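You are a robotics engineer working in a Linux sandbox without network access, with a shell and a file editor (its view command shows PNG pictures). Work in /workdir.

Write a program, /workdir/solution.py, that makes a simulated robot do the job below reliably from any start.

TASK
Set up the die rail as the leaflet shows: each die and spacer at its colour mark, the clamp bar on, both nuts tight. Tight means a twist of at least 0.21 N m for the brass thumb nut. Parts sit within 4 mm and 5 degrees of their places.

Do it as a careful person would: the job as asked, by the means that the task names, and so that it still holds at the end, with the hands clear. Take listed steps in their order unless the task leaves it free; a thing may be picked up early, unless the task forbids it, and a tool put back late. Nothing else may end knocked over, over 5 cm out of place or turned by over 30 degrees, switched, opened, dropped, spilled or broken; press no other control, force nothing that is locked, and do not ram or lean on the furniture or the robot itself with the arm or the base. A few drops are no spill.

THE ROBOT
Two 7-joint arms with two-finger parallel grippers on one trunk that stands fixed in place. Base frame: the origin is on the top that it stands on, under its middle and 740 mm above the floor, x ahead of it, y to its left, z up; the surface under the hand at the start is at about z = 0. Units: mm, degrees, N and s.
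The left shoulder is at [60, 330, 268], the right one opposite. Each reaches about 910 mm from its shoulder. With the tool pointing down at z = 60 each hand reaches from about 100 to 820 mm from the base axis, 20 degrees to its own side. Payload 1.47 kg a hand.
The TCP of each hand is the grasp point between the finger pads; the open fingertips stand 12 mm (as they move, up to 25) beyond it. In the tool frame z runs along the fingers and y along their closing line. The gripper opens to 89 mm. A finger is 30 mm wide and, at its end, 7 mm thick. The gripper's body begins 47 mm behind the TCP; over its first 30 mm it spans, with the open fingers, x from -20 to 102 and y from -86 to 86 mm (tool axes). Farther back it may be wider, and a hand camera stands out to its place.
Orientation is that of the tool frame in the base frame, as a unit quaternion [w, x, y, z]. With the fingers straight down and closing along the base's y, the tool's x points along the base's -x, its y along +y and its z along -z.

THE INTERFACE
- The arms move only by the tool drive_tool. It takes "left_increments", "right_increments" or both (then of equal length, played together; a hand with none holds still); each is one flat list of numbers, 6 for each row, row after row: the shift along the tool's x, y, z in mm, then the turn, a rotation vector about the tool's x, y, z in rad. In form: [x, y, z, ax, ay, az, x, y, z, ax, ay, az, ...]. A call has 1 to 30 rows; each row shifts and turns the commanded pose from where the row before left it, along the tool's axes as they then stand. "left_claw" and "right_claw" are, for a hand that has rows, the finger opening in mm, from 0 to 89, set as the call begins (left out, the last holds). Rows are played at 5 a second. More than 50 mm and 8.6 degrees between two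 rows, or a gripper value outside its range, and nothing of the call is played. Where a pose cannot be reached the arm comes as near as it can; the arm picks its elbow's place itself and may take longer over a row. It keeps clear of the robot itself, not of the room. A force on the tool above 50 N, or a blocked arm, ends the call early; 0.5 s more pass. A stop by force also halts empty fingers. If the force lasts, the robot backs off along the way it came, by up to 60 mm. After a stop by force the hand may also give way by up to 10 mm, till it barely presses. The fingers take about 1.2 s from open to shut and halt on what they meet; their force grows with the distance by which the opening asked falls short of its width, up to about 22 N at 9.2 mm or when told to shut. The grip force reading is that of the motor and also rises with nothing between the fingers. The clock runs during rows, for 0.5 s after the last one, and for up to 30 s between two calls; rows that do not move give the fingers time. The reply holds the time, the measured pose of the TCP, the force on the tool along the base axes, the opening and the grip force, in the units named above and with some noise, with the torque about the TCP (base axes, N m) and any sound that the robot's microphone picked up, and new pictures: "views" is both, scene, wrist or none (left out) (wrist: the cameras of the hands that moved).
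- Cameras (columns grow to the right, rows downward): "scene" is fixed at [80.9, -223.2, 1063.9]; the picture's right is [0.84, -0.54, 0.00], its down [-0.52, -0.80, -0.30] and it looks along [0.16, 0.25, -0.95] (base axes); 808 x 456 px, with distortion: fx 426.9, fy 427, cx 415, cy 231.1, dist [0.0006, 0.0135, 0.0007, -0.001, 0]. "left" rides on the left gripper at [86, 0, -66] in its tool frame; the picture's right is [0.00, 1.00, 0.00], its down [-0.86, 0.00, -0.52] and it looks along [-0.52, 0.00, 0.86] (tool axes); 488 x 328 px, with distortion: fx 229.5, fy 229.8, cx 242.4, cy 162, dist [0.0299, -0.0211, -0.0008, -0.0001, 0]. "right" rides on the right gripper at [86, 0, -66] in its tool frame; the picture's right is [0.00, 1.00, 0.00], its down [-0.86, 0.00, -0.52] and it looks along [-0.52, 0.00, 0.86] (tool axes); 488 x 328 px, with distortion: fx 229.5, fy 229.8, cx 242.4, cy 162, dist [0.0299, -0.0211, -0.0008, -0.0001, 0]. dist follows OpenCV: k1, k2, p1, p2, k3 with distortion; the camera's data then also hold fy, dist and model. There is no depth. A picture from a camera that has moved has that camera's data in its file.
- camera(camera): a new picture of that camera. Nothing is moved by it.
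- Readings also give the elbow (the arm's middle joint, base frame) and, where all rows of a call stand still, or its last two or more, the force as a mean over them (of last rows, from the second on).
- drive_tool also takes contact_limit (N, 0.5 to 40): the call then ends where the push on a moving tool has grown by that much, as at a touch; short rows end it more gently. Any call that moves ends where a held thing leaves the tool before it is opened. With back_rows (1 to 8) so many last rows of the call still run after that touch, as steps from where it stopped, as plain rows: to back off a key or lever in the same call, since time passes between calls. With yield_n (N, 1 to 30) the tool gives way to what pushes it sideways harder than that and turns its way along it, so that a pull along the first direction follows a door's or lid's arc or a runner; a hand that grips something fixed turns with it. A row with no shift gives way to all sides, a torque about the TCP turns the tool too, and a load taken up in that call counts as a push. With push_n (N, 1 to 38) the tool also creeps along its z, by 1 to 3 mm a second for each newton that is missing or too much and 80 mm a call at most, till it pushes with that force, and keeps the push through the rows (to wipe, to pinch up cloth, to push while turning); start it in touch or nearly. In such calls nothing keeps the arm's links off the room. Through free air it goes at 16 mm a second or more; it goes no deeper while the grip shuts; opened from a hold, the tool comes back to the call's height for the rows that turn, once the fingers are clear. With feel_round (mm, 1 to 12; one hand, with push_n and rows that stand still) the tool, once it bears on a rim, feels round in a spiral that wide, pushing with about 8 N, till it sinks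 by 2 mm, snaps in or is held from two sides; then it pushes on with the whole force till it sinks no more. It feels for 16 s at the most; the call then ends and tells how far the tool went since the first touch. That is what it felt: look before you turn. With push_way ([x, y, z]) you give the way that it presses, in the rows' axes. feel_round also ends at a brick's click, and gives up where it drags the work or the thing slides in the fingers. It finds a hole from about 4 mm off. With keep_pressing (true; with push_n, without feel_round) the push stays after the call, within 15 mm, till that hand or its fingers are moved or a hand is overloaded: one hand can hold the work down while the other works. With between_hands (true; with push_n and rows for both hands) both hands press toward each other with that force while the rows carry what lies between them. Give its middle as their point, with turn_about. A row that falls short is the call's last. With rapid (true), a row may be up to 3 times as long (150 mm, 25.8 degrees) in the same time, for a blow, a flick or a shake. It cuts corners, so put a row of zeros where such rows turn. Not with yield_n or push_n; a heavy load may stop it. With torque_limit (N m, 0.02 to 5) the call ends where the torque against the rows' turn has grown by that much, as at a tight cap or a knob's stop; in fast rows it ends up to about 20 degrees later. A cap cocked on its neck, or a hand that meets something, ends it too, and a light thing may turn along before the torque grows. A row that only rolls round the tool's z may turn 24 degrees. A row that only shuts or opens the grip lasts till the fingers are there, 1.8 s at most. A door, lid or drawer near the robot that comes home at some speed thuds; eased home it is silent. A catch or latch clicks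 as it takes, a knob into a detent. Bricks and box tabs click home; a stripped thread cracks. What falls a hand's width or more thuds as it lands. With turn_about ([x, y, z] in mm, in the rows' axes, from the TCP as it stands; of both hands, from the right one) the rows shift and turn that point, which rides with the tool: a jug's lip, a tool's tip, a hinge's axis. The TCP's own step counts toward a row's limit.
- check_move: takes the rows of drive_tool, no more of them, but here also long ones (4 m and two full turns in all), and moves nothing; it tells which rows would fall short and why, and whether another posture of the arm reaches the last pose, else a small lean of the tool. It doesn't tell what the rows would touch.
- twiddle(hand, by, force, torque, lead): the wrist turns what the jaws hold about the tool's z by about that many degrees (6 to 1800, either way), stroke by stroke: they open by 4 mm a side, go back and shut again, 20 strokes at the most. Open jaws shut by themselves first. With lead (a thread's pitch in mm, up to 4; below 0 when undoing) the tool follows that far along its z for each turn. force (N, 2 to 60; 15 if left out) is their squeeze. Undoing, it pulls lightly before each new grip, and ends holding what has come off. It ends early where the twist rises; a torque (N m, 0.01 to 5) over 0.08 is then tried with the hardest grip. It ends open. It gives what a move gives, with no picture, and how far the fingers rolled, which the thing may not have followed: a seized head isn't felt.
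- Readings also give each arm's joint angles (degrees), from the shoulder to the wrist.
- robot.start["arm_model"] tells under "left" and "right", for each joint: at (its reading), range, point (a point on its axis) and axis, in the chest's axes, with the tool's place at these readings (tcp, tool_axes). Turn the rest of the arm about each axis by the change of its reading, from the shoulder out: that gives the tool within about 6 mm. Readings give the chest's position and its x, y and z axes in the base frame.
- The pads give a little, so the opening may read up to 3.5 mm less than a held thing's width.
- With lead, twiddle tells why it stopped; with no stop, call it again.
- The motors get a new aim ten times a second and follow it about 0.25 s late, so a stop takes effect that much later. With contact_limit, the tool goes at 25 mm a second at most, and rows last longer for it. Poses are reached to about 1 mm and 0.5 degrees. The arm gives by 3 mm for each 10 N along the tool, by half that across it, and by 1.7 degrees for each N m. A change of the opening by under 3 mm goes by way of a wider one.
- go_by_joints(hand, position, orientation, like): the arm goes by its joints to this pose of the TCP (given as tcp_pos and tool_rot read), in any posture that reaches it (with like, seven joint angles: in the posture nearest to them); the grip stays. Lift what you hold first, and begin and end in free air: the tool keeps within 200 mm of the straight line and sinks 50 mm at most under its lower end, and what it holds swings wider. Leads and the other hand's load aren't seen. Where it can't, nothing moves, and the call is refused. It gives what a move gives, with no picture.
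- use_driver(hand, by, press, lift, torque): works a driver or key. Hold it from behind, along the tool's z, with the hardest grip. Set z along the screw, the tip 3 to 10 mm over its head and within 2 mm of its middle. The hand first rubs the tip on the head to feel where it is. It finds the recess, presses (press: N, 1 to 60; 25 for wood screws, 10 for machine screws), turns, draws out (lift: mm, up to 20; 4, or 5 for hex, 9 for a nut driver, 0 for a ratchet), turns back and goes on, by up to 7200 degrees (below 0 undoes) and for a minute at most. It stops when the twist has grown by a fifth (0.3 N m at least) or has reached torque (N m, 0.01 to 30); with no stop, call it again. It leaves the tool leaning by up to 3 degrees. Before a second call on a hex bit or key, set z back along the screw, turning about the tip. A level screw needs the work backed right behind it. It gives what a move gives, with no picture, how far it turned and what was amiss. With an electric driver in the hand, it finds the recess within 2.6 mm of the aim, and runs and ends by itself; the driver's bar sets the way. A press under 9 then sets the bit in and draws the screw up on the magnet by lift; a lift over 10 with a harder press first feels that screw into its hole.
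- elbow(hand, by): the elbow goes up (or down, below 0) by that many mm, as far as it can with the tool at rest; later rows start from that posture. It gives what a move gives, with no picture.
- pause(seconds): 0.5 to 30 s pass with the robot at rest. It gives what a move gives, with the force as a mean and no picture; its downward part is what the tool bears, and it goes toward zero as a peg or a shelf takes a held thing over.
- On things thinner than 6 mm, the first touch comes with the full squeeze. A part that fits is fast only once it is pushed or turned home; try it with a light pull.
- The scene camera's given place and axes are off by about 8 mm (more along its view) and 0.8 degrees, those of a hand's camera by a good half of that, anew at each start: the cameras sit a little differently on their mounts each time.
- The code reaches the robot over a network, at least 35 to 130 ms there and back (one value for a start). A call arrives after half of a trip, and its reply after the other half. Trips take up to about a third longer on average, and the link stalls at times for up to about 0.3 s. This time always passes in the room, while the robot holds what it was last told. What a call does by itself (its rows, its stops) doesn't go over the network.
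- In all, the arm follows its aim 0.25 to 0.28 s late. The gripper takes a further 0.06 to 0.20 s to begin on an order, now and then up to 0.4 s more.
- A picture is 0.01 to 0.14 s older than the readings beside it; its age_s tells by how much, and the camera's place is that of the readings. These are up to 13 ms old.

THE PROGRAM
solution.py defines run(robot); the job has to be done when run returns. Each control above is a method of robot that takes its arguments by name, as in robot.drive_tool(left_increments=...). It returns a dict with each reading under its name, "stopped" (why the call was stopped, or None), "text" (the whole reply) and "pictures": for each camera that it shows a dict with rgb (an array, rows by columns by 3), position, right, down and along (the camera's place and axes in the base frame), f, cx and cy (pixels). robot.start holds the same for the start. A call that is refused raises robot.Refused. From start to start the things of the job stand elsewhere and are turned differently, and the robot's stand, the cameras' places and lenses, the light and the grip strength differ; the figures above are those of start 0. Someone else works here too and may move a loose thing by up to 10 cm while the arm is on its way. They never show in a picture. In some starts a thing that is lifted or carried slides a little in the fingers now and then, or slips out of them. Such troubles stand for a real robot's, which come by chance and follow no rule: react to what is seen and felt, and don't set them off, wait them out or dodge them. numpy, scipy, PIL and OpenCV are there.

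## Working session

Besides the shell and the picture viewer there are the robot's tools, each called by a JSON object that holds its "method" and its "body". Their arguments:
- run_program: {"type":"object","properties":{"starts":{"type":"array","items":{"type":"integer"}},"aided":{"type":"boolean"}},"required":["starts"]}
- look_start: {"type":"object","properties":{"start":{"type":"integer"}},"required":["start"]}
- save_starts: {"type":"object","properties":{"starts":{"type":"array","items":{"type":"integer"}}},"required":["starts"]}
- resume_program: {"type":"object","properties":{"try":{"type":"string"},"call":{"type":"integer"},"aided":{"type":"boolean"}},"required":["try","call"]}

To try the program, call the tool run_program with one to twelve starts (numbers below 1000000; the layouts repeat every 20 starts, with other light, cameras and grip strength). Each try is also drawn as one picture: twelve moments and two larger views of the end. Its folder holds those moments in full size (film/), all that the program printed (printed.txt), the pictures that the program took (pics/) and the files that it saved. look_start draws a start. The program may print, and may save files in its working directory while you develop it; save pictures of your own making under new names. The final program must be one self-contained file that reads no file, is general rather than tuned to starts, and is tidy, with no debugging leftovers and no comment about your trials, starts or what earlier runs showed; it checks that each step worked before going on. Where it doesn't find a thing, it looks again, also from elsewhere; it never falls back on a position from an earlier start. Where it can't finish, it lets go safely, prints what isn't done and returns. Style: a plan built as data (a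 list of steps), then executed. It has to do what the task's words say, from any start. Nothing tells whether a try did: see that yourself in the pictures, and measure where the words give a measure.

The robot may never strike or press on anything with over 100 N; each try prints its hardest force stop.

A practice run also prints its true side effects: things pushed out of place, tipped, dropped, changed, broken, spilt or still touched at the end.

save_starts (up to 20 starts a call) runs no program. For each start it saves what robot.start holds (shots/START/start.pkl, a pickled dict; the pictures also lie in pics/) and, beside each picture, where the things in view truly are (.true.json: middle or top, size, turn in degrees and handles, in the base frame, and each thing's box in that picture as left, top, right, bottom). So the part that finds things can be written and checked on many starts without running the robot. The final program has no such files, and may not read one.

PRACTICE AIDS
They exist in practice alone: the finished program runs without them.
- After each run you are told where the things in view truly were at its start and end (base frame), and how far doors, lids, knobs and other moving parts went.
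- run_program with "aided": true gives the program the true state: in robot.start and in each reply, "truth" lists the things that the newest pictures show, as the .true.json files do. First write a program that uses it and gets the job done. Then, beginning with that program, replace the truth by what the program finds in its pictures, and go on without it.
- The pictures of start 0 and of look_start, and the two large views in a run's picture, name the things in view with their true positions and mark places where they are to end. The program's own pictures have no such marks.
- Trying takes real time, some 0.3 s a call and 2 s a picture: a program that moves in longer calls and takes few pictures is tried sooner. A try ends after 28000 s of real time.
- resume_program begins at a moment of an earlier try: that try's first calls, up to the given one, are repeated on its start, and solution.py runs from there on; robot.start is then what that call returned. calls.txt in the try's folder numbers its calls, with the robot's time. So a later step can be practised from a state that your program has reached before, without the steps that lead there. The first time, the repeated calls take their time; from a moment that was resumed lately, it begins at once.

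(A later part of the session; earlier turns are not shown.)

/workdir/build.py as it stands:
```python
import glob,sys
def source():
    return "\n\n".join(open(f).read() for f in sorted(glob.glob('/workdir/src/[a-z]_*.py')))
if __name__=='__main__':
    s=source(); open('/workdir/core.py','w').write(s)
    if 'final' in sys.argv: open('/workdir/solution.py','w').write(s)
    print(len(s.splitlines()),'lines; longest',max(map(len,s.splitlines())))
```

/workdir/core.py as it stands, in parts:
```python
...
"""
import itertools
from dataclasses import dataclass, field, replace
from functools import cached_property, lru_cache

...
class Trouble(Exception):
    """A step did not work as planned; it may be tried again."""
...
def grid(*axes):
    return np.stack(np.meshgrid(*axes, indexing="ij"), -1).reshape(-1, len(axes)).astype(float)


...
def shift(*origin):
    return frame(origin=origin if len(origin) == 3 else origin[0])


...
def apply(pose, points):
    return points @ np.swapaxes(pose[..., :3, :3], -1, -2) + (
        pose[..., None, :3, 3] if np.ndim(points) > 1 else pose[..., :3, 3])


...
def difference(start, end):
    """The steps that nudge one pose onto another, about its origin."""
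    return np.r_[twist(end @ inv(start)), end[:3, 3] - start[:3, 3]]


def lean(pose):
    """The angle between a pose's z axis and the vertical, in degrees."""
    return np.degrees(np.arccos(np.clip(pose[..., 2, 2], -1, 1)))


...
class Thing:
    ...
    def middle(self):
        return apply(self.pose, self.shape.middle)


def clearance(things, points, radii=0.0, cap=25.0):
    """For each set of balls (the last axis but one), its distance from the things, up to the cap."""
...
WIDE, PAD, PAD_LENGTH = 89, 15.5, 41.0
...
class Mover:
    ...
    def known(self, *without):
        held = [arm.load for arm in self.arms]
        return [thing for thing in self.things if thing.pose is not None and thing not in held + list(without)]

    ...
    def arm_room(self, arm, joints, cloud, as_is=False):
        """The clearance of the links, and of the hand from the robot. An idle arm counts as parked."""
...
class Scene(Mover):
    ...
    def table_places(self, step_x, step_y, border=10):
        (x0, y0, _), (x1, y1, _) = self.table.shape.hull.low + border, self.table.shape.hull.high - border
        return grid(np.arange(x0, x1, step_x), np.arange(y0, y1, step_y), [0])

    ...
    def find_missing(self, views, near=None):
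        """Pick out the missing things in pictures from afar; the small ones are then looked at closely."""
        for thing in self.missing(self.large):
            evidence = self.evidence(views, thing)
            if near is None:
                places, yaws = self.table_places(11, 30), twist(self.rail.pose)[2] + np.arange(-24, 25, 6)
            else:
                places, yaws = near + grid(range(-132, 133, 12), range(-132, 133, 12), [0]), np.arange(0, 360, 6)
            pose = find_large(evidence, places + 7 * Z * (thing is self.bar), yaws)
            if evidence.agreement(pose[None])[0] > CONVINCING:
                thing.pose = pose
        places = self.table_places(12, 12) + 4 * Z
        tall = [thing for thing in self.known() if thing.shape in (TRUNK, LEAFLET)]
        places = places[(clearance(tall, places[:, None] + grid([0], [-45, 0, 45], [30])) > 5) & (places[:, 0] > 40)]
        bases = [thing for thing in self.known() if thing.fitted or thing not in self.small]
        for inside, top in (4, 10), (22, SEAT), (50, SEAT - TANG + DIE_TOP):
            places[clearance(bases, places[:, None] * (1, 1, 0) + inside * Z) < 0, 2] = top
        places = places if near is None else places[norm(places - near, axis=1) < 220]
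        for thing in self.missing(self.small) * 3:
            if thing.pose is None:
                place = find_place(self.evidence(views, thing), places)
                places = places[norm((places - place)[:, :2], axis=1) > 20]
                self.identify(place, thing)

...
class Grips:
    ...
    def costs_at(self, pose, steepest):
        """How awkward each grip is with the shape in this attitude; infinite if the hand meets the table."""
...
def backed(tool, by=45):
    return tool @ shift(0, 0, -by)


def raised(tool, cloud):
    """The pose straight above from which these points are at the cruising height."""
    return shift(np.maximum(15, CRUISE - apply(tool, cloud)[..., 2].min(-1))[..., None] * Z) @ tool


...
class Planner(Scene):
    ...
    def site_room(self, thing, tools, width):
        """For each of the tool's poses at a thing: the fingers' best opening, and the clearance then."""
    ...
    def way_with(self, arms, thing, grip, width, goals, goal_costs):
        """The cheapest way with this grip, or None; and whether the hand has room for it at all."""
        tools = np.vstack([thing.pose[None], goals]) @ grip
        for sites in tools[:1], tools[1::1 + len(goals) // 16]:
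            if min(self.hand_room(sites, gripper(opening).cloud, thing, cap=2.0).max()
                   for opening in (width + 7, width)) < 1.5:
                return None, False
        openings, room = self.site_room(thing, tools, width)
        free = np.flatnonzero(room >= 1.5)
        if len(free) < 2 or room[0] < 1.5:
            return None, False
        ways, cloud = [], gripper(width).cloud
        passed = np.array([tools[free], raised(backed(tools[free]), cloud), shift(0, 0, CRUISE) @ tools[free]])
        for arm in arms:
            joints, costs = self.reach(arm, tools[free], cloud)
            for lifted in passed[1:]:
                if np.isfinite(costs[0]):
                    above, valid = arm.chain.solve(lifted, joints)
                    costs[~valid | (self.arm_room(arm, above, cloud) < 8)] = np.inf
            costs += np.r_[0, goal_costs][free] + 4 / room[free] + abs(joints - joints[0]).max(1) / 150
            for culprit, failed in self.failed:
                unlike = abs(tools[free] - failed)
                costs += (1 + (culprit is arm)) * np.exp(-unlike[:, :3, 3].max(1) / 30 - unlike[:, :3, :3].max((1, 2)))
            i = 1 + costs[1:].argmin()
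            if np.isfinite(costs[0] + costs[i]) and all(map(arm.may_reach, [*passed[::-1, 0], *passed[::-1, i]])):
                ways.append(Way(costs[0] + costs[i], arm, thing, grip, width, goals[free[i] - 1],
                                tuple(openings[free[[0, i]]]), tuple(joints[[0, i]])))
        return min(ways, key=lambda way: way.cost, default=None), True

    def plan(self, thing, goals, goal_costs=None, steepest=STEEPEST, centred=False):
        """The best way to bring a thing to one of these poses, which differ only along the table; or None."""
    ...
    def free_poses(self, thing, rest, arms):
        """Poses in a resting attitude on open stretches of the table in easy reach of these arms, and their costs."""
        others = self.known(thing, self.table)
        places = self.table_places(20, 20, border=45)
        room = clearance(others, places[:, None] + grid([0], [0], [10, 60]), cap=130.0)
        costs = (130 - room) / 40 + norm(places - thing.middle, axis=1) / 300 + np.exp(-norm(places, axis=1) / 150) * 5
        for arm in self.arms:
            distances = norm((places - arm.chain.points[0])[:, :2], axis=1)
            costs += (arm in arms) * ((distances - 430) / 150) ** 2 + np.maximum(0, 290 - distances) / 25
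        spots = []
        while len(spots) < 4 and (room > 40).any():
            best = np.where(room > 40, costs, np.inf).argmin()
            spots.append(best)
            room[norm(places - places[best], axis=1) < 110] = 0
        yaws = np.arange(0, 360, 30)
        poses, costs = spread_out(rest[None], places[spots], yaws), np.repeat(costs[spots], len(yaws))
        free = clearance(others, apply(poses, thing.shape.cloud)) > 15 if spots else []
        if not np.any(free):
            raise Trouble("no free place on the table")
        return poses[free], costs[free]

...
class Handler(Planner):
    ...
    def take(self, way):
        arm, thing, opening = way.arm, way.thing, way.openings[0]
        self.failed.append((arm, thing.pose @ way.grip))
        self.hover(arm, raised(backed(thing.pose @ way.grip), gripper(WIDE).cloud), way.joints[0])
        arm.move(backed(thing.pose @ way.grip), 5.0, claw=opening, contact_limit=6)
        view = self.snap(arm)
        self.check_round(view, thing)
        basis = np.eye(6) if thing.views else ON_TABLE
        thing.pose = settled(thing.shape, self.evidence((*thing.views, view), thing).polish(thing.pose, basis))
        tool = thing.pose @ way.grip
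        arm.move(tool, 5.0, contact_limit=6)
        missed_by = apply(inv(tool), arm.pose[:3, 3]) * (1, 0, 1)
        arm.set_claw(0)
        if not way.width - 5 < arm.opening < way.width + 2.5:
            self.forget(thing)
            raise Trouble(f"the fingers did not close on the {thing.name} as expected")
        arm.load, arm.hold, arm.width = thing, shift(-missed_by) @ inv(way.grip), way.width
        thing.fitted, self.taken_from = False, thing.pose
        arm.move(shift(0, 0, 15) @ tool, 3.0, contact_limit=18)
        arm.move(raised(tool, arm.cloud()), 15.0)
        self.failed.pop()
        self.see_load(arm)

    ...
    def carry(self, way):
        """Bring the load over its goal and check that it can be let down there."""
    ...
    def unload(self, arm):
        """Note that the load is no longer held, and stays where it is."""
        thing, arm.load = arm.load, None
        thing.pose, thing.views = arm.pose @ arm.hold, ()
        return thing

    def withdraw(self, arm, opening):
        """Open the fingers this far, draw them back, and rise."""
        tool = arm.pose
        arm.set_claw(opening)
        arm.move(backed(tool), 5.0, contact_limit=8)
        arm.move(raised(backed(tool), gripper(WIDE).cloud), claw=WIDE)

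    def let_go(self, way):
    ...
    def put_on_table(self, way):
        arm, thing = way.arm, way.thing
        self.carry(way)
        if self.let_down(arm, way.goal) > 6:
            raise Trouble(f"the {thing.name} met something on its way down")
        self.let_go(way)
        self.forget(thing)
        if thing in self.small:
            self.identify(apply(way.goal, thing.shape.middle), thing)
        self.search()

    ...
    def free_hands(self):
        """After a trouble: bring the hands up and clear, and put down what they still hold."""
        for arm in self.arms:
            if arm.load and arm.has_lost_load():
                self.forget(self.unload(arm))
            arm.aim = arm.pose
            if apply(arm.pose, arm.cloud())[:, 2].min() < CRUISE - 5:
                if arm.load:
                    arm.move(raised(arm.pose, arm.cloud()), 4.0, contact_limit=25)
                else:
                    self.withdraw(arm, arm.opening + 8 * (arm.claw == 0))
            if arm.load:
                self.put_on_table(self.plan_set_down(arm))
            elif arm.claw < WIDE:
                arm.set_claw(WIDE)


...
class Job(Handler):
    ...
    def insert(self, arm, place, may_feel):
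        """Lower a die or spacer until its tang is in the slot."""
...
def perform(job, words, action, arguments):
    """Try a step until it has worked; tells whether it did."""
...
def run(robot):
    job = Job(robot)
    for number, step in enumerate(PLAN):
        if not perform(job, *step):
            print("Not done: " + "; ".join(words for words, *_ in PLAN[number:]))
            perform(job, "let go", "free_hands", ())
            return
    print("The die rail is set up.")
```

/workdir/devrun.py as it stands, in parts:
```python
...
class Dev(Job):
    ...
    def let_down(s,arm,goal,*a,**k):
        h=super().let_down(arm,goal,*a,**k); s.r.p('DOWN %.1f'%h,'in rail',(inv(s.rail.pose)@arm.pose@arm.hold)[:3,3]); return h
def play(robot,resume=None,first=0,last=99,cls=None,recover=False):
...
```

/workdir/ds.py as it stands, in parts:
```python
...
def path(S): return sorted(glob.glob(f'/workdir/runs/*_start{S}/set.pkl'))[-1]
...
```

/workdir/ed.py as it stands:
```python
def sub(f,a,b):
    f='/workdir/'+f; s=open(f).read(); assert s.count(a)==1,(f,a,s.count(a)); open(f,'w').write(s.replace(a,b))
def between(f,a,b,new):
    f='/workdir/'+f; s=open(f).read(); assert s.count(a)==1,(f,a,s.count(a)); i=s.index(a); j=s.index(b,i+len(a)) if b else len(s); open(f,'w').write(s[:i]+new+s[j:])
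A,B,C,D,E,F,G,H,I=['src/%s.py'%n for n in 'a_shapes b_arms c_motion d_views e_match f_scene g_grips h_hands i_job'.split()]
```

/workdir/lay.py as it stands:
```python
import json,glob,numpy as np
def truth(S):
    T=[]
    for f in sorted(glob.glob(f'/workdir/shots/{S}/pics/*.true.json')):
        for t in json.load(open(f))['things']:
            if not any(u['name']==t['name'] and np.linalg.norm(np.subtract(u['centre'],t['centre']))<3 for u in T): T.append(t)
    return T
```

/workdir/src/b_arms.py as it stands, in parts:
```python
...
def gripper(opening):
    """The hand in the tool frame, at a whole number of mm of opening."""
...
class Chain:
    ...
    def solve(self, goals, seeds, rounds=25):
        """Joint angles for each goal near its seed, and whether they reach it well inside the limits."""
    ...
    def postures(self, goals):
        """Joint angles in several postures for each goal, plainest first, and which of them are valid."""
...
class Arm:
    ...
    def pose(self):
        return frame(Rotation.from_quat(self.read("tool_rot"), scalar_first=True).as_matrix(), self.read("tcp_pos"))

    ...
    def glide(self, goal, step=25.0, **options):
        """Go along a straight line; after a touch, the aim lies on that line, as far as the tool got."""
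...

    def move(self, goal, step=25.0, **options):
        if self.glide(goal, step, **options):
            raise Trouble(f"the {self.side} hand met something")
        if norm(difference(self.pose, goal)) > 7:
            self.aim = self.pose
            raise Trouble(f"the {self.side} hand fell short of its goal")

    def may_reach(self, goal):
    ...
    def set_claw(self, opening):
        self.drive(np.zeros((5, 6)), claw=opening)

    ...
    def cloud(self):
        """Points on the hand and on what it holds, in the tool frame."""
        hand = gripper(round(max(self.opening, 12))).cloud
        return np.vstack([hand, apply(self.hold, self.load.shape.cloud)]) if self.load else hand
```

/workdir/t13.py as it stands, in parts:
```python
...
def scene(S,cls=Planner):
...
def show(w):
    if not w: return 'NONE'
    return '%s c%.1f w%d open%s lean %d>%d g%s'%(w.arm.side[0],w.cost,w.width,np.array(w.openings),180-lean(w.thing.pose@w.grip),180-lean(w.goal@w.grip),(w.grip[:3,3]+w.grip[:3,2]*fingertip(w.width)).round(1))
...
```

```bash
cd /workdir; export OMP_NUM_THREADS=1 OPENBLAS_NUM_THREADS=1; cat > t27.py <<'E'
import lay,numpy as np
for S in range(20):
    T=lay.truth(S)
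    print(S,[(t['name'][:6],t['centre'][:2],t['yaw'],t['tilt'],int(min(np.hypot(t['centre'][0]-60,abs(t['centre'][1])-330),999))) for t in T if 'marked' in t['name'] or 'spacer' in t['name'] or 'nut' in t['name'] if np.hypot(t['centre'][0]-60,abs(t['centre'][1])-330)<215 or t['centre'][0]<170])
E
python3 t27.py; cat > t28.py <<'E'
from t13 import *
import collections
sc=scene(14); th=[t for t in sc.things if t.name=='yellow die'][0]; print(th.middle)
for t in sc.known(): print(t.name,t.middle.round())
g=grips_of(th.shape); costs=g.costs+g.costs_at(th.pose,62); tools=th.pose@g.poses
seen=set()
for i in np.argsort(costs)[:np.isfinite(costs).sum()]:
    key=tuple(tools[i,:3,:3].round(2).ravel())
    if key in seen: continue
    seen.add(key); w=g.widths[i]; cloud=gripper(w).cloud
    op,room=sc.site_room(th,tools[i][None],w)
    P=np.array([tools[i],raised(backed(tools[i]),cloud),shift(0,0,CRUISE)@tools[i]])
    txt=''
    for a in sc.arms:
        j,v=a.chain.postures(P)
        txt+=' '+a.side[0]+str([int(sc.arm_room(a,j[k][v[k]],cloud).max()) if v[k].any() else None for k in range(3)])
    print(w,'lean %d'%(180-lean(tools[i])),'z',tools[i,:3,2].round(2),'x',tools[i,:3,0].round(2),'room %.1f'%room[0],txt)
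E
python3 t28.py
```

```text
0 [('green-', [136.0, 125.0], 169.0, 0, 218)]
1 [('yellow', [220.0, -199.0], 102.0, 0, 206)]
2 [('yellow', [161.0, -196.0], -168.0, 0, 167)]
3 [('green-', [262.0, 327.0], -31.0, 60, 202), ('yellow', [157.0, -43.0], -19.0, 0, 302), ('blue-m', [244.0, -244.0], -94.0, 0, 203)]
4 [('green-', [153.0, 168.0], 138.0, 0, 186), ('yellow', [163.0, -260.0], -35.0, 0, 124), ('blue-m', [258.0, -345.0], 0.0, 0, 198)]
5 [('green-', [175.0, 247.0], 83.0, 0, 141), ('yellow', [136.0, -213.0], -103.0, 0, 139)]
6 [('green-', [178.0, 235.0], -58.0, 0, 151), ('yellow', [82.0, -199.0], 106.0, 0, 132)]
7 [('green-', [211.0, 179.0], -54.0, 0, 213), ('yellow', [100.0, -177.0], -40.0, 0, 158)]
8 [('green-', [204.0, 180.0], -44.0, 0, 207)]
9 [('green-', [95.0, 99.0], 45.0, 0, 233), ('yellow', [149.0, -573.0], 119.0, 0, 258), ('blue-m', [174.0, -462.0], -86.0, 0, 174)]
10 [('green-', [190.0, 312.0], -73.0, 0, 131), ('blue-m', [252.0, -398.0], -160.0, 0, 203)]
11 [('green-', [106.0, 60.0], 75.0, 0, 273), ('yellow', [140.0, -478.0], -85.0, 0, 168)]
12 [('green-', [149.0, 217.0], 3.0, 0, 143), ('gap sp', [189.0, 465.0], 127.0, 0, 186)]
13 [('green-', [152.0, 153.0], -88.0, 0, 199), ('yellow', [166.0, -268.0], -42.0, 0, 122)]
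14 [('green-', [229.0, 425.0], 149.0, 0, 193), ('yellow', [47.0, -218.0], -154.0, 0, 112)]
15 [('green-', [148.0, 152.0], -50.0, 0, 198), ('gap sp', [183.0, 338.0], 10.0, 0, 123), ('yellow', [135.0, -203.0], -133.0, 0, 147)]
16 [('green-', [169.0, 295.0], -46.0, 0, 114)]
17 [('green-', [197.0, 321.0], 129.0, 0, 137), ('yellow', [250.0, -305.0], 176.0, 0, 191)]
18 [('green-', [213.0, 271.0], 157.0, 0, 163), ('yellow', [116.0, -206.0], 173.0, 0, 136)]
19 [('green-', [80.0, 203.0], -157.0, 0, 128), ('gap sp', [220.0, 275.0], 87.0, 90, 169), ('yellow', [144.0, -137.0], -80.0, 0, 210)]
[  47.15 -218.5    25.91]
trunk [-75.  -0. 450.]
table [ 275.   40. -104.]
rail [257.  40.  25.]
clamp bar [363.  44.  36.]
leaflet [579.  40. 133.]
die block [ 335. -265.   10.]
die block [335. 344.  10.]
bar rest [392.  45.   8.]
blue die [ 428. -339.   26.]
red die [ 576. -271.   26.]
purple die [355. 406.  25.]
green die [229. 424.  26.]
spacer [295. 282.  20.]
spacer [ 361. -198.   21.]
yellow die [  47. -219.   26.]
white die [357. 465.  27.]
thumb nut [433.  37.  18.]
thumb nut [427. -89.  11.]
30 lean 0 z [-0.01  0.   -1.  ] x [-0.44  0.9   0.01] room -0.4  l[-43, -52, -54] r[None, None, None]
30 lean 0 z [-0.01  0.   -1.  ] x [ 0.44 -0.9  -0.01] room -38.2  l[-43, -52, -54] r[None, None, None]
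24 lean 0 z [-0.01  0.   -1.  ] x [ 0.9   0.44 -0.01] room -8.3  l[-43, -52, -55] r[None, None, None]
24 lean 0 z [-0.01  0.   -1.  ] x [-0.9  -0.44  0.01] room -8.2  l[-43, -52, -55] r[None, None, None]
30 lean 14 z [ 0.11 -0.23 -0.97] x [ 0.43 -0.87  0.25] room -26.4  l[19, -32, -43] r[None, -9, -22]
30 lean 14 z [ 0.11 -0.23 -0.97] x [-0.43  0.87 -0.25] room 8.0  l[19, 3, -10] r[None, 25, 22]
30 lean 15 z [-0.12  0.24 -0.96] x [-0.42  0.87  0.27] room -32.2  l[-104, -96, -91] r[None, None, None]
30 lean 15 z [-0.12  0.24 -0.96] x [ 0.42 -0.87 -0.27] room -38.4  l[-105, -96, -91] r[None, None, None]
24 lean 14 z [ 0.22  0.12 -0.97] x [0.87 0.42 0.25] room -15.7  l[-46, -56, -65] r[None, None, None]
24 lean 14 z [ 0.22  0.12 -0.97] x [-0.87 -0.42 -0.25] room -15.7  l[-46, -56, -65] r[None, None, None]
24 lean 15 z [-0.24 -0.11 -0.96] x [-0.87 -0.43  0.27] room 0.1  l[-28, -45, -42] r[None, None, None]
24 lean 15 z [-0.24 -0.11 -0.96] x [ 0.87  0.43 -0.27] room 0.1  l[-28, -45, -42] r[None, None, None]
30 lean 29 z [ 0.21 -0.45 -0.87] x [ 0.39 -0.78  0.49] room -1.0  l[1, -14, -37] r[17, -2, 7]
30 lean 29 z [ 0.21 -0.45 -0.87] x [-0.39  0.78 -0.49] room 7.2  l[1, -2, 17] r[17, -2, 17]
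30 lean 30 z [-0.23  0.45 -0.86] x [-0.38  0.78  0.51] room -53.4  l[-105, -94, -106] r[None, None, None]
30 lean 30 z [-0.23  0.45 -0.86] x [ 0.38 -0.78 -0.51] room -53.4  l[-105, -94, -106] r[None, None, None]
24 lean 29 z [ 0.44  0.22 -0.87] x [0.78 0.38 0.49] room -15.8  l[-28, -31, -31] r[None, None, None]
24 lean 29 z [ 0.44  0.22 -0.87] x [-0.78 -0.38 -0.49] room -15.8  l[-28, -31, -31] r[None, None, None]
24 lean 30 z [-0.46 -0.22 -0.86] x [-0.77 -0.38  0.51] room 8.0  l[10, -13, -27] r[None, 22, 17]
24 lean 30 z [-0.46 -0.22 -0.86] x [ 0.77  0.38 -0.51] room 8.0  l[10, -9, -27] r[25, 25, 23]
30 lean 44 z [ 0.3  -0.63 -0.71] x [ 0.32 -0.64  0.7 ] room 2.3  l[-33, -62, -33] r[None, -61, -33]
30 lean 44 z [ 0.3  -0.63 -0.71] x [-0.32  0.64 -0.7 ] room -1.5  l[-33, -62, -33] r[-33, -62, -33]
30 lean 45 z [-0.32  0.64 -0.7 ] x [-0.3   0.63  0.71] room -52.2  l[None, None, None] r[None, None, None]
30 lean 45 z [-0.32  0.64 -0.7 ] x [ 0.3  -0.63 -0.71] room -52.2  l[None, None, None] r[None, None, None]
24 lean 44 z [ 0.63  0.31 -0.71] x [0.64 0.31 0.7 ] room -15.5  l[-17, -18, -17] r[None, 17, None]
24 lean 44 z [ 0.63  0.31 -0.71] x [-0.64 -0.31 -0.7 ] room -15.5  l[-17, -18, -17] r[None, 24, -1]
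24 lean 45 z [-0.64 -0.31 -0.7 ] x [-0.63 -0.31  0.71] room 8.0  l[25, -11, -13] r[25, 25, 22]
24 lean 45 z [-0.64 -0.31 -0.7 ] x [ 0.63  0.31 -0.71] room 8.0  l[25, 21, -11] r[25, 25, 25]
30 lean 59 z [ 0.38 -0.78 -0.51] x [ 0.23 -0.45  0.86] room -20.8  l[-57, -55, -66] r[-64, None, None]
30 lean 60 z [-0.39  0.78 -0.49] x [-0.21  0.45  0.87] room -53.1  l[None, None, None] r[None, None, None]
24 lean 59 z [ 0.77  0.38 -0.51] x [0.46 0.22 0.86] room -14.6  l[-16, None, -30] r[None, 25, 18]
24 lean 60 z [-0.78 -0.38 -0.49] x [-0.44 -0.22  0.87] room 8.0  l[25, 9, -12] r[25, None, 25]
```

```bash
cd /workdir; export OMP_NUM_THREADS=1 OPENBLAS_NUM_THREADS=1; cat > t28.py <<'E'
from t13 import *
import collections
sc=scene(14); th=[t for t in sc.things if t.name=='yellow die'][0]; print(th.middle)
g=grips_of(th.shape); costs=g.costs+g.costs_at(th.pose,62); tools=th.pose@g.poses
seen=set()
for i in np.argsort(costs)[:np.isfinite(costs).sum()]:
    key=tuple(tools[i,:3,:3].round(2).ravel())
    if key in seen: continue
    seen.add(key); w=g.widths[i]; cloud=gripper(w).cloud
    op,room=sc.site_room(th,tools[i][None],w)
    if room[0]<1.5: continue
    P=np.array([tools[i],raised(backed(tools[i]),cloud),shift(0,0,CRUISE)@tools[i]])
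    print(w,'lean %d'%(180-lean(tools[i])),'z',tools[i,:3,2].round(2),'x',tools[i,:3,0].round(2),'room %.1f'%room[0],P[:,:3,3].round().tolist())
    for a in sc.arms:
        j,v=a.chain.postures(P[:1])
        for q in j[0][v[0]]:
            up,ok=a.chain.solve(P,q)
            print('    ',a.side[0],q.round(),ok,sc.arm_room(a,up,cloud).round(),up[2].round())
E
python3 t28.py
```

```text
[  47.15 -218.5    25.91]
30 lean 14 z [ 0.11 -0.23 -0.97] x [-0.43  0.87 -0.25] room 8.0 [[46.0, -216.0, 36.0], [41.0, -206.0, 120.0], [46.0, -216.0, 128.0]]
     l [  92.   25.   -0.  123.  -19.   20. -135.] [ True  True  True] [ -8.  -2. -10.] [  93.   14.   -0.  121.  -13.   32. -141.]
     l [  58.   31.   34.  120.  -51.   29. -113.] [ True  True  True] [ 10.   3. -10.] [  60.   17.   35.  120.  -28.   36. -130.]
     l [ 129.   31.  -35.  122.   25.   21. -167.] [ True  True  True] [-50. -18. -13.] [ 127.   17.  -35.  122.    5.   32. -153.]
     l [  32.   54.   68.  117.  -80.   54. -100.] [ True  True  True] [ 20.   3. -10.] [  31.   34.   69.  118.  -55.   48. -114.]
     l [157.  57. -68. 117.  71.  44. 166.] [ True False False] [-82. -58. -55.] [157.  34. -69. 119.  40.  40. 183.]
30 lean 29 z [ 0.21 -0.45 -0.87] x [-0.39  0.78 -0.49] room 7.2 [[46.0, -216.0, 36.0], [36.0, -196.0, 121.0], [46.0, -216.0, 128.0]]
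     l [ 90.  25.  -1. 125. -75.  12. -82.] [ True  True  True] [-0. -3.  6.] [  92.   11.   -1.  130.  -47.   18. -110.]
     l [ 58.  30.  34. 124. -88.  26. -78.] [ True  True  True] [ 2. -3. 14.] [  58.   14.   35.  128.  -59.   24. -102.]
     l [ 131.   30.  -37.  133.   -8.   -2. -134.] [ True  True  True] [-51. -11. -10.] [ 131.   14.  -39.  132.  -27.   13. -124.]
     l [  31.   52.   68.  125. -103.   52.  -81.] [ True  True  True] [ 0. -3. 17.] [ 29.  28.  69. 126. -76.  39. -93.]
     l [164.  59. -65. 124.  88.  25. 157.] [ True False False] [-59. -72. -69.] [163.  30. -67. 131.  35.  15. 189.]
     r [105. -20.   0. 174.  -6.  56.  -6.] [ True  True  True] [17. -3. 17.] [106. -41.   0. 168.  -5.  83.  -8.]
     r [ 77. -24.  35. 174.  10.  56. -19.] [ True  True  True] [17. -3. 17.] [ 73. -48.  35. 167.  14.  85. -29.]
     r [134. -24. -35. 173. -21.  59.   6.] [ True  True  True] [17. -3. 17.] [140. -48. -35. 167. -22.  88.  13.]
     r [ 52. -40.  70. 172.  36.  65. -38.] [ True  True  True] [17. -3. 16.] [ 37. -92.  67. 163.  41. 111. -71.]
     r [161. -41. -69. 171. -44.  71.  24.] [ True False False] [17. -3. 17.] [180. -97. -66. 161. -45. 123.  56.]
24 lean 30 z [-0.46 -0.22 -0.86] x [-0.77 -0.38  0.51] room 8.0 [[55.0, -215.0, 51.0], [76.0, -205.0, 121.0], [55.0, -215.0, 143.0]]
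     l [  83.   26.    0.  117.   51.   38. -113.] [ True  True  True] [ 11. -14. -27.] [  82.   15.    0.  117.   42.   46. -101.]
     l [ 50.  31.  35. 120.  26.  28. -97.] [ True  True  True] [ 11. -14. -27.] [ 49.  18.  35. 118.  29.  41. -93.]
     l [ 114.   31.  -35.  115.   68.   50. -121.] [ True  True  True] [ 11. -14. -27.] [ 113.   19.  -35.  116.   53.   53. -108.]
     l [ 18.  60.  68. 118. -44.  34. -48.] [ True  True  True] [ 11. -14. -27.] [ 18.  37.  69. 119.  -8.  37. -67.]
     l [ 138.   53.  -69.  114.   88.   75. -125.] [ True  True  True] [-38. -14. -27.] [ 140.   35.  -69.  114.   70.   69. -116.]
24 lean 30 z [-0.46 -0.22 -0.86] x [ 0.77  0.38 -0.51] room 8.0 [[55.0, -215.0, 51.0], [76.0, -205.0, 121.0], [55.0, -215.0, 143.0]]
     l [ 83.  26.   0. 117.  51.  38.  67.] [ True  True  True] [ 11. -10. -27.] [ 82.  15.   0. 117.  42.  46.  79.]
     l [ 50.  31.  35. 120.  26.  28.  83.] [ True  True  True] [ 11. -10. -27.] [ 49.  18.  35. 118.  29.  41.  87.]
     l [114.  31. -35. 115.  68.  50.  59.] [ True  True  True] [ 11. -10. -27.] [113.  19. -35. 116.  53.  53.  72.]
     l [ 18.  60.  68. 118. -44.  34. 132.] [ True  True  True] [ 11. -10. -27.] [ 18.  37.  69. 119.  -8.  37. 113.]
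     l [138.  53. -69. 114.  89.  75.  55.] [ True  True  True] [-38. -10. -27.] [140.  35. -69. 114.  70.  69.  64.]
     r [  8. -62.  67. 175.  59.  93. -12.] [ True  True False] [25. 13.  3.] [ -25. -115.   60.  161.   41.  147.  -53.]
30 lean 44 z [ 0.3  -0.63 -0.71] x [ 0.32 -0.64  0.7 ] room 2.3 [[46.0, -215.0, 33.0], [32.0, -187.0, 121.0], [46.0, -215.0, 125.0]]
     l [  94.   25.   -0.  125. -118.   23.  142.] [ True  True  True] [-34. -62. -34.] [ 93.  11.  -0. 130. -97.  20. 119.]
     l [  61.   29.   35.  128. -118.   36.  133.] [ True  True  True] [-34. -62. -34.] [ 60.  13.  35. 130. -99.  26. 117.]
     l [ 134.   34.  -42.  120. -126.    6.  166.] [ True  True  True] [-48. -62. -34.] [133.  15. -43. 130. -93.  11. 120.]
     l [  31.   55.   69.  131. -126.   61.  116.] [ True  True  True] [-34. -62. -34.] [  29.   27.   69.  132. -104.   41.  113.]
     l [155.  54. -65. 136. -32. -23.  88.] [ True False  True] [-63. -70. -56.] [164.  33. -68. 141.  -1. -10.  47.]
24 lean 45 z [-0.64 -0.31 -0.7 ] x [-0.63 -0.31  0.71] room 8.0 [[57.0, -214.0, 51.0], [86.0, -200.0, 121.0], [57.0, -214.0, 143.0]]
     l [  77.   29.    0.  117.   69.   48. -132.] [ True  True  True] [ 25. -12. -14.] [  76.   17.    0.  118.   61.   53. -120.]
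     l [  45.   33.   35.  119.   51.   34. -123.] [ True  True  True] [ 25. -12. -14.] [  44.   20.   35.  119.   50.   45. -114.]
     l [ 107.   34.  -35.  116.   82.   63. -135.] [ True  True  True] [ 25. -12. -14.] [ 107.   20.  -35.  117.   70.   62. -124.]
     l [ 13.  65.  67. 122. -27.  25. -69.] [ True  True  True] [ 25. -12. -14.] [ 13.  40.  70. 123.  13.  32. -90.]
     l [ 132.   57.  -69.  116.  101.   89. -135.] [ True  True  True] [-32. -12. -14.] [ 134.   37.  -69.  116.   85.   80. -127.]
     r [  86.  -14.  -35.  170.   13.   63. -162.] [ True  True  True] [25. 25. 23.] [  84.  -39.  -35.  166.    4.   86. -145.]
     r [ 113.  -27.  -70.  170.   -6.   62. -146.] [ True  True  True] [25. 25. 23.] [ 114.  -71.  -69.  165.  -22.   92. -111.]
24 lean 45 z [-0.64 -0.31 -0.7 ] x [ 0.63  0.31 -0.71] room 8.0 [[57.0, -214.0, 51.0], [86.0, -200.0, 121.0], [57.0, -214.0, 143.0]]
     l [ 77.  29.   0. 117.  69.  48.  48.] [ True  True  True] [ 25.  22. -12.] [ 76.  17.   0. 118.  61.  53.  60.]
     l [ 45.  33.  35. 119.  51.  34.  57.] [ True  True  True] [ 25.  22. -12.] [ 44.  20.  35. 119.  50.  45.  66.]
     l [107.  34. -35. 116.  82.  63.  45.] [ True  True  True] [ 25.  22. -12.] [107.  20. -35. 117.  70.  62.  56.]
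     l [ 13.  65.  67. 122. -28.  26. 112.] [ True  True  True] [ 25.  22. -12.] [ 13.  40.  70. 123.  13.  32.  91.]
     l [132.  57. -69. 116. 101.  89.  45.] [ True  True  True] [-32.   7. -12.] [134.  37. -69. 116.  85.  80.  53.]
     r [ 54. -11.  -0. 169.  21.  66.  11.] [ True  True  True] [25. 25. 25.] [ 51. -32.  -0. 165.  18.  90.  18.]
     r [ 21. -13.  35. 169.  28.  69.   5.] [ True  True  True] [25. 25. 25.] [ 17. -38.  35. 164.  29.  98.   2.]
     r [ 86. -14. -35. 170.  14.  63.  18.] [ True  True  True] [25. 25. 25.] [ 84. -39. -35. 166.   4.  86.  35.]
     r [ -9. -26.  70. 167.  41.  78.  -7.] [ True  True  True] [25. 25. 25.] [-21. -78.  68. 158.  42. 127. -34.]
     r [114. -27. -70. 170.  -6.  62.  34.] [ True  True  True] [25. 25. 25.] [114. -71. -69. 165. -22.  92.  69.]
24 lean 60 z [-0.78 -0.38 -0.49] x [-0.44 -0.22  0.87] room 8.0 [[63.0, -211.0, 47.0], [98.0, -194.0, 118.0], [63.0, -211.0, 139.0]]
     l [  70.   34.    0.  116.   79.   62. -145.] [ True  True  True] [ 25.  10. -12.] [  70.   22.    0.  118.   74.   64. -134.]
     l [  40.   40.   35.  117.   63.   45. -139.] [ True  True  True] [ 25.  10. -12.] [  39.   25.   35.  119.   63.   53. -130.]
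     l [ 101.   40.  -35.  115.   92.   79. -146.] [ True  True  True] [ 25.  10. -12.] [ 101.   26.  -35.  118.   83.   76. -136.]
     l [  9.  71.  66. 122.  -2.  24. -97.] [ True  True  True] [ 25.  10. -12.] [   9.   48.   70.  123.   30.   34. -110.]
     l [ 126.   66.  -68.  117.  115.  108. -140.] [ True  True  True] [-44.   6. -12.] [ 127.   45.  -69.  118.   99.   98. -136.]
     r [ -30.   30.   69.  159.   -5.   69. -149.] [ True False False] [25. 25. 25.] [ -22.  -32.   71.  155.   31.  105. -191.]
     r [125.  31. -70. 155.  41.  88. 164.] [ True False False] [25. 25. 25.] [114. -32. -71. 158.   1.  88. 216.]
```

```bash
cd /workdir; export OMP_NUM_THREADS=1 OPENBLAS_NUM_THREADS=1; cat > t28.py <<'E'
from t13 import *
import collections
sc=scene(14); th=[t for t in sc.things if t.name=='yellow die'][0]; print(th.middle)
goals,gc=sc.free_poses(th,np.eye(4),set(sc.arms)); print(np.unique(goals[:,:2,3].round(),axis=0),np.unique(gc), goals[0])
ww=sc.way_with
def w2(arms,thing,grip,width,*a):
    t0=time.time(); r=ww(arms,thing,grip,width,*a); T=thing.pose@grip
    if r[1]: print(width,'lean %d'%(180-lean(T)),T[:3,2].round(2),T[:3,0].round(2),T[:3,3].round(),show(r[0]),r[1],'%.1f'%(time.time()-t0))
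    return r
sc.way_with=w2
import cProfile,pstats
pr=cProfile.Profile(); pr.enable()
print(show(sc.plan(th,goals,gc)))
pr.disable(); pstats.Stats(pr).sort_stats('cumtime').print_stats(14)
E
python3 t28.py | cut -c1-170
```

```text
[  47.15 -218.5    25.91]
[[-80. -90.]
 [-80.  90.]
 [140. -30.]
 [420. 190.]] [4.95 6.17 6.24 6.76] [[  1.   0.   0. 140.]
 [  0.   1.   0. -30.]
 [  0.   0.   1.   0.]
 [  0.   0.   0.   1.]]
30 lean 0 [-0.01  0.   -1.  ] [-0.44  0.9   0.01] [  46. -216.   34.] NONE True 0.9
30 lean 14 [ 0.11 -0.23 -0.97] [-0.43  0.87 -0.25] [  47. -218.   37.] NONE True 0.5
24 lean 15 [-0.24 -0.11 -0.96] [-0.87 -0.43  0.27] [  53. -216.   51.] NONE True 0.7
24 lean 15 [-0.24 -0.11 -0.96] [ 0.87  0.43 -0.27] [  53. -216.   51.] NONE True 0.5
30 lean 29 [ 0.21 -0.45 -0.87] [-0.39  0.78 -0.49] [  46. -217.   34.] NONE True 0.6
30 lean 29 [ 0.21 -0.45 -0.87] [ 0.39 -0.78  0.49] [  45. -213.   42.] NONE True 0.8
24 lean 30 [-0.46 -0.22 -0.86] [-0.77 -0.38  0.51] [  55. -215.   51.] NONE True 0.7
24 lean 30 [-0.46 -0.22 -0.86] [ 0.77  0.38 -0.51] [  55. -215.   51.] NONE True 0.8
30 lean 44 [ 0.3  -0.63 -0.71] [ 0.32 -0.64  0.7 ] [  46. -215.   33.] NONE True 0.8
30 lean 44 [ 0.3  -0.63 -0.71] [-0.32  0.64 -0.7 ] [  47. -218.   37.] NONE True 0.7
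24 lean 45 [-0.64 -0.31 -0.7 ] [-0.63 -0.31  0.71] [  57. -214.   51.] r c11.1 w24 open[40 40] lean 45>45 g[-6.4  0.  33.8] True 0.8
24 lean 45 [-0.64 -0.31 -0.7 ] [ 0.63  0.31 -0.71] [  57. -214.   51.] r c9.1 w24 open[40 31] lean 45>45 g[-6.4  0.  33.8] True 0.8
24 lean 45 [-0.64 -0.31 -0.7 ] [-0.63 -0.31  0.71] [  61. -212.   52.] r c11.1 w24 open[40 40] lean 45>45 g[-2.5  0.  34.1] True 0.8
24 lean 45 [-0.64 -0.31 -0.7 ] [ 0.63  0.31 -0.71] [  61. -212.   52.] r c8.2 w24 open[40 35] lean 45>45 g[-2.5  0.  34.1] True 0.9
24 lean 60 [-0.78 -0.38 -0.49] [-0.44 -0.22  0.87] [  63. -211.   47.] NONE True 1.0
r c12.4 w24 open[40 35] lean 45>45 g[-2.5  0.  34.1]
         3422827 function calls (3422667 primitive calls) in 44.452 seconds

   Ordered by: cumulative time
   List reduced from 287 to 14 due to restriction <14>

   ncalls  tottime  percall  cumtime  percall filename:lineno(function)
        1    0.848    0.848   44.452   44.452 /workdir/core.py:1394(plan)
     1409    0.024    0.000   41.733    0.030 /workdir/t28.py:6(w2)
     1409    0.050    0.000   41.695    0.030 /workdir/core.py:1365(way_with)
     3100    0.041    0.000   37.687    0.012 /workdir/core.py:565(hand_room)
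     3208    4.597    0.001   36.481    0.011 /workdir/core.py:304(clearance)
       47    0.010    0.000   31.626    0.673 /workdir/core.py:1353(site_room)
      188    0.004    0.000   31.600    0.168 /workdir/core.py:1355(room_along)
     4638    0.224    0.000   27.295    0.006 /workdir/core.py:175(distance)
    12551   12.801    0.001   24.040    0.002 /workdir/core.py:110(distance)
   303578   10.887    0.000   10.887    0.000 {method 'reduce' of 'numpy.ufunc' objects}
     2179    0.010    0.000    6.443    0.003 {built-in method builtins.min}
     4368    0.024    0.000    6.431    0.001 /workdir/core.py:1369(<genexpr>)
   136870    0.156    0.000    4.669    0.000 {method 'max' of 'numpy.ndarray' objects}
```

```bash
cd /workdir; cat > e1.py <<'E'
from ed import *
sub(G,"""        openings, room = self.site_room(thing, tools, width)
        free = np.flatnonzero(room >= 1.5)
        if len(free) < 2 or room[0] < 1.5:
            return None, False
""","""        for sites in tools[:1], tools:
            openings, room = self.site_room(thing, sites, width)
            if room[0] < 1.5:
                return None, False
        free = np.flatnonzero(room >= 1.5)
        if len(free) < 2:
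            return None, False
""")
between(G,"        places = self.table_places(20, 20, border=45)","        yaws = np.arange(0, 360, 30)",'''        places = self.table_places(20, 20, border=45)
        places = places[places[:, 0] > 130]
        room = clearance(others, places[:, None] + grid([0], [0], [10, 60]), cap=130.0)
        distances = np.array([norm((places - arm.chain.points[0])[:, :2], axis=1) for arm in self.arms])
        strains = ((distances - 430) / 150) ** 2
        bother = ((130 - room) / 40 + norm(places - thing.middle, axis=1) / 300
                  + 5 * np.exp(-norm(places, axis=1) / 150) + np.maximum(0, 290 - distances.min(0)) / 25)
        costs, spots = bother + strains[[arm in arms for arm in self.arms]].sum(0), []
        for ranking in costs, costs, costs, *(bother + strains):
            if (room > 40).any():
                spots.append(np.where(room > 40, ranking, np.inf).argmin())
                room[norm(places - places[spots[-1]], axis=1) < 110] = 0
''')
sub(F,"(places[:, 0] > 40)]","(places[:, 0] > 10)]")
E
python3 e1.py; python3 build.py; export OMP_NUM_THREADS=1 OPENBLAS_NUM_THREADS=1
(timeout 560 python3 t13.py 3 4 7 9 12 > tmp/p1.txt 2>&1 &  timeout 560 python3 t13.py 14 13 16 18 19 > tmp/p2.txt 2>&1; wait); cat tmp/p1.txt tmp/p2.txt | cut -c1-260
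```

```text
1760 lines; longest 120
start 3
   green die 59  l c8.2 w24 open[35 40] lean 59>0 g[-7.5  0.  33. ] 2.7s
start 4
   white die 89  TURN[l c9.3 w24 open[35 40] lean 44>45 g[-3.2  0.  32.7] to [500. 360.] 0] l c4.6 w24 open[40 31] lean 0>0 g[-5.  0. 24.] 5.6s
   red die 101  TURN[r c8.0 w50 open[57 66] lean 11>56 g[-0. -5. 26.] to [ 408. -593.] 33] r c3.4 w24 open[40 40] lean 33>0 g[-0.  0. 24.] 3.5s
   green die 0  r c7.3 w24 open[40 31] lean 15>15 g[ 7.   0.  28.9] 6.4s
   yellow die 0  TURN[r c8.3 w30 open[46 46] lean 29>30 g[ 0.   9.2 15.1] to [160. -60.] 0] r c5.1 w24 open[40 31] lean 0>0 g[-2.5  0.  24. ] 22.1s
start 7
   blue die 92  TURN[l c10.7 w60 open[71 67] lean 47>45 g[-0.  -4.2 14.7] to [570. 360.] 0] l c2.1 w24 open[40 40] lean 0>0 g[-0.  0. 24.] 4.5s
   spacer 90  TURN[r c7.2 w40 open[56 56] lean 0>0 g[ 8. -0. 15.] to [ 420. -503.] 89] TURN[r c9.0 w24 open[40 40] lean 45>45 g[-1.8  0.  32.4] to [ 430. -520.] 0] r c4.3 w24 open[40 31] lean 0>0 g[-2.5  0.  24. ] 19.7s
   yellow die 0  TURN[l c5.6 w30 open[46 46] lean 14>15 g[-0.  -6.  13.1] to [570. 340.] 0] l c4.6 w24 open[40 31] lean 0>0 g[ 2.5  0.  24. ] 26.5s
start 9
   blue die 0  r c7.4 w24 open[40 40] lean 14>15 g[ 3.   0.  34.1] 2.0s
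   yellow die 0  r c7.4 w24 open[40 31] lean 0>0 g[-2.5  0.  24. ] 7.7s
start 12
   green die 0  TURN[r c6.9 w35 open[51 51] lean 30>30 g[-0.  -9.2 15.1] to [ 510. -460.] 0] r c3.8 w24 open[40 31] lean 0>0 g[ 0.  0. 21.] 29.3s
   spacer 0  l c10.2 w24 open[40 35] lean 14>15 g[ 4.2 -0.  26.1] 5.0s
   purple die 34  TURN[l c4.8 w40 open[56 56] lean 4>30 g[-0.  -7.  13.9] to [410. 560.] 0] l c2.7 w24 open[40 35] lean 0>0 g[-0.  0. 24.] 16.3s
start 14
   spacer 32  l c9.8 w24 open[31 40] lean 35>15 g[ 9.8 -0.  27.7] 5.0s
   green die 0  l c8.8 w24 open[40 31] lean 14>15 g[ 0.6  0.  33.4] 5.5s
   yellow die 0  TURN[r c17.3 w24 open[40 40] lean 45>45 g[-6.4  0.  33.8] to [ 440. -450.] 0] r c3.8 w24 open[40 31] lean 0>0 g[-2.5  0.  24. ] 20.7s
   purple die 33  l c8.6 w24 open[40 31] lean 36>15 g[ 3.8  0.  31.2] 5.0s
start 13
   red die 102  TURN[r c9.4 w50 open[61 66] lean 57>45 g[-0.  -2.1 16.8] to [ 510. -480.] 0] r c2.3 w24 open[40 40] lean 0>0 g[-0.  0. 24.] 3.0s
   green die 0  r c7.8 w24 open[40 31] lean 15>15 g[ 0.6  0.  33.4] 5.6s
   yellow die 0  TURN[r c8.5 w30 open[46 46] lean 29>30 g[-0.  -9.2 15.1] to [170. -60.] 0] r c4.4 w24 open[40 31] lean 0>0 g[ 2.5  0.  24. ] 23.3s
   thumb nut 59  TURN[l c8.6 w29 open[45 40] lean 14>45 g[ 0.  -2.8 15.3] to [470. 480.] 0] l c3.9 w29 open[36 45] lean 0>0 g[ 0.  -0.   3.1] 5.7s
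start 16
   green die 0  TURN[l c8.8 w24 open[40 40] lean 30>30 g[ 7.5  0.  28. ] to [170.  60.] 0] r c3.6 w24 open[40 31] lean 0>0 g[-0.  0. 21.] 22.9s
   thumb nut 57  TURN[l c8.4 w29 open[45 40] lean 14>45 g[ 1.4 -2.4 15.3] to [430. 560.] 0] l c3.6 w29 open[36 45] lean 0>0 g[ 0.  -0.   3.1] 7.0s
start 18
   red die 102  TURN[l c10.1 w50 open[61 61] lean 42>59 g[-0.  -4.4 17.7] to [ 480. -420.] 0] r c2.3 w24 open[40 40] lean 0>0 g[-0.  0. 24.] 4.7s
   green die 0  r c7.1 w24 open[40 31] lean 14>15 g[-0.6  0.  33.4] 7.0s
   yellow die 0  TURN[r c8.0 w30 open[46 46] lean 29>30 g[-0.  -9.2 15.1] to [160. -60.] 0] r c4.5 w24 open[40 31] lean 0>0 g[ 2.5  0.  24. ] 29.6s
start 19
   spacer 89  TURN[l c13.5 w40 open[47 56] lean 29>30 g[ 1.9 -0.   7.3] to [ 460. -130.] 89] TURN[r c11.1 w24 open[40 40] lean 45>45 g[-1.8  0.  32.4] to [ 380. -510.] 0] r c4.2 w24 open[40 31] lean 0>0 g[ 2.5  0.  24. ] 20.1s
   green die 0  TURN[r c7.8 w35 open[51 51] lean 29>30 g[ 0.   9.2 15.1] to [ 480. -430.] 0] r c3.6 w24 open[40 31] lean 0>0 g[-0.  0. 24.] 22.8s
   yellow die 0  r c7.2 w24 open[40 35] lean 15>15 g[ 7.8  0.  26. ] 6.4s
```

```bash
cd /workdir; cat > e1.py <<'E'
from ed import *
sub(B,'''    def move(self, goal, step=25.0, **options):
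        if self.glide(goal, step, **options):
            raise Trouble(f"the {self.side} hand met something")
        if norm(difference(self.pose, goal)) > 7:
            self.aim = self.pose
            raise Trouble(f"the {self.side} hand fell short of its goal")
''','''    def move(self, goal, step=25.0, may_fall_short=False, **options):
        if self.glide(goal, step, **options):
            raise Trouble(f"the {self.side} hand met something")
        if norm(difference(self.pose, goal)) > 7:
            self.aim = self.pose
            if not may_fall_short:
                raise Trouble(f"the {self.side} hand fell short of its goal")
''')
sub(H,"arm.move(raised(tool, arm.cloud()), 15.0)","arm.move(raised(tool, arm.cloud()), 15.0, may_fall_short=True)")
sub(H,"""        tool = arm.pose
        arm.set_claw(opening)
        arm.move(backed(tool), 5.0, contact_limit=8)
        arm.move(raised(backed(tool), gripper(WIDE).cloud), claw=WIDE)
""","""        tool = arm.pose
        arm.set_claw(opening)
        arm.move(backed(tool), 5.0, may_fall_short=True, contact_limit=8)
        arm.move(raised(arm.aim, gripper(WIDE).cloud), may_fall_short=True, claw=WIDE)
""")
sub(H,"arm.move(raised(arm.pose, arm.cloud()), 4.0, contact_limit=25)","arm.move(raised(arm.pose, arm.cloud()), 4.0, may_fall_short=True, contact_limit=25)")
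sub(H,'''        self.carry(way)
        if self.let_down(arm, way.goal) > 6:
            raise Trouble(f"the {thing.name} met something on its way down")
''','''        self.carry(way)
        if self.let_down(arm, way.goal) > 6:
            self.failed.append((arm, way.goal @ way.grip))
            raise Trouble(f"the {thing.name} met something on its way down")
''')
open('/workdir/'+H,'a').write('''
    def put_down_here(self):
        """The last resort: lower what is still held until it bears on something, and let go."""
        for arm in self.arms:
            if arm.load:
                arm.aim, height = arm.pose, apply(arm.pose, arm.cloud())[:, 2].min()
                arm.glide(shift(0, 0, -height - 5) @ arm.aim, 4.0, contact_limit=4)
                self.unload(arm)
                self.withdraw(arm, arm.opening + 10)
''')
sub(I,'''            perform(job, "let go", "free_hands", ())
''','''            for wind_up in job.free_hands, job.put_down_here, job.stand_back:
                with suppress(Trouble):
                    wind_up()
''')
sub(A,"import itertools\n","import itertools\nfrom contextlib import suppress\n")
E
python3 e1.py; python3 build.py; cat > solution.py <<'E'
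import sys; sys.path.insert(0,'/workdir')
from devrun import *
def run(robot): play(robot)
E
```

```text
1774 lines; longest 120
```

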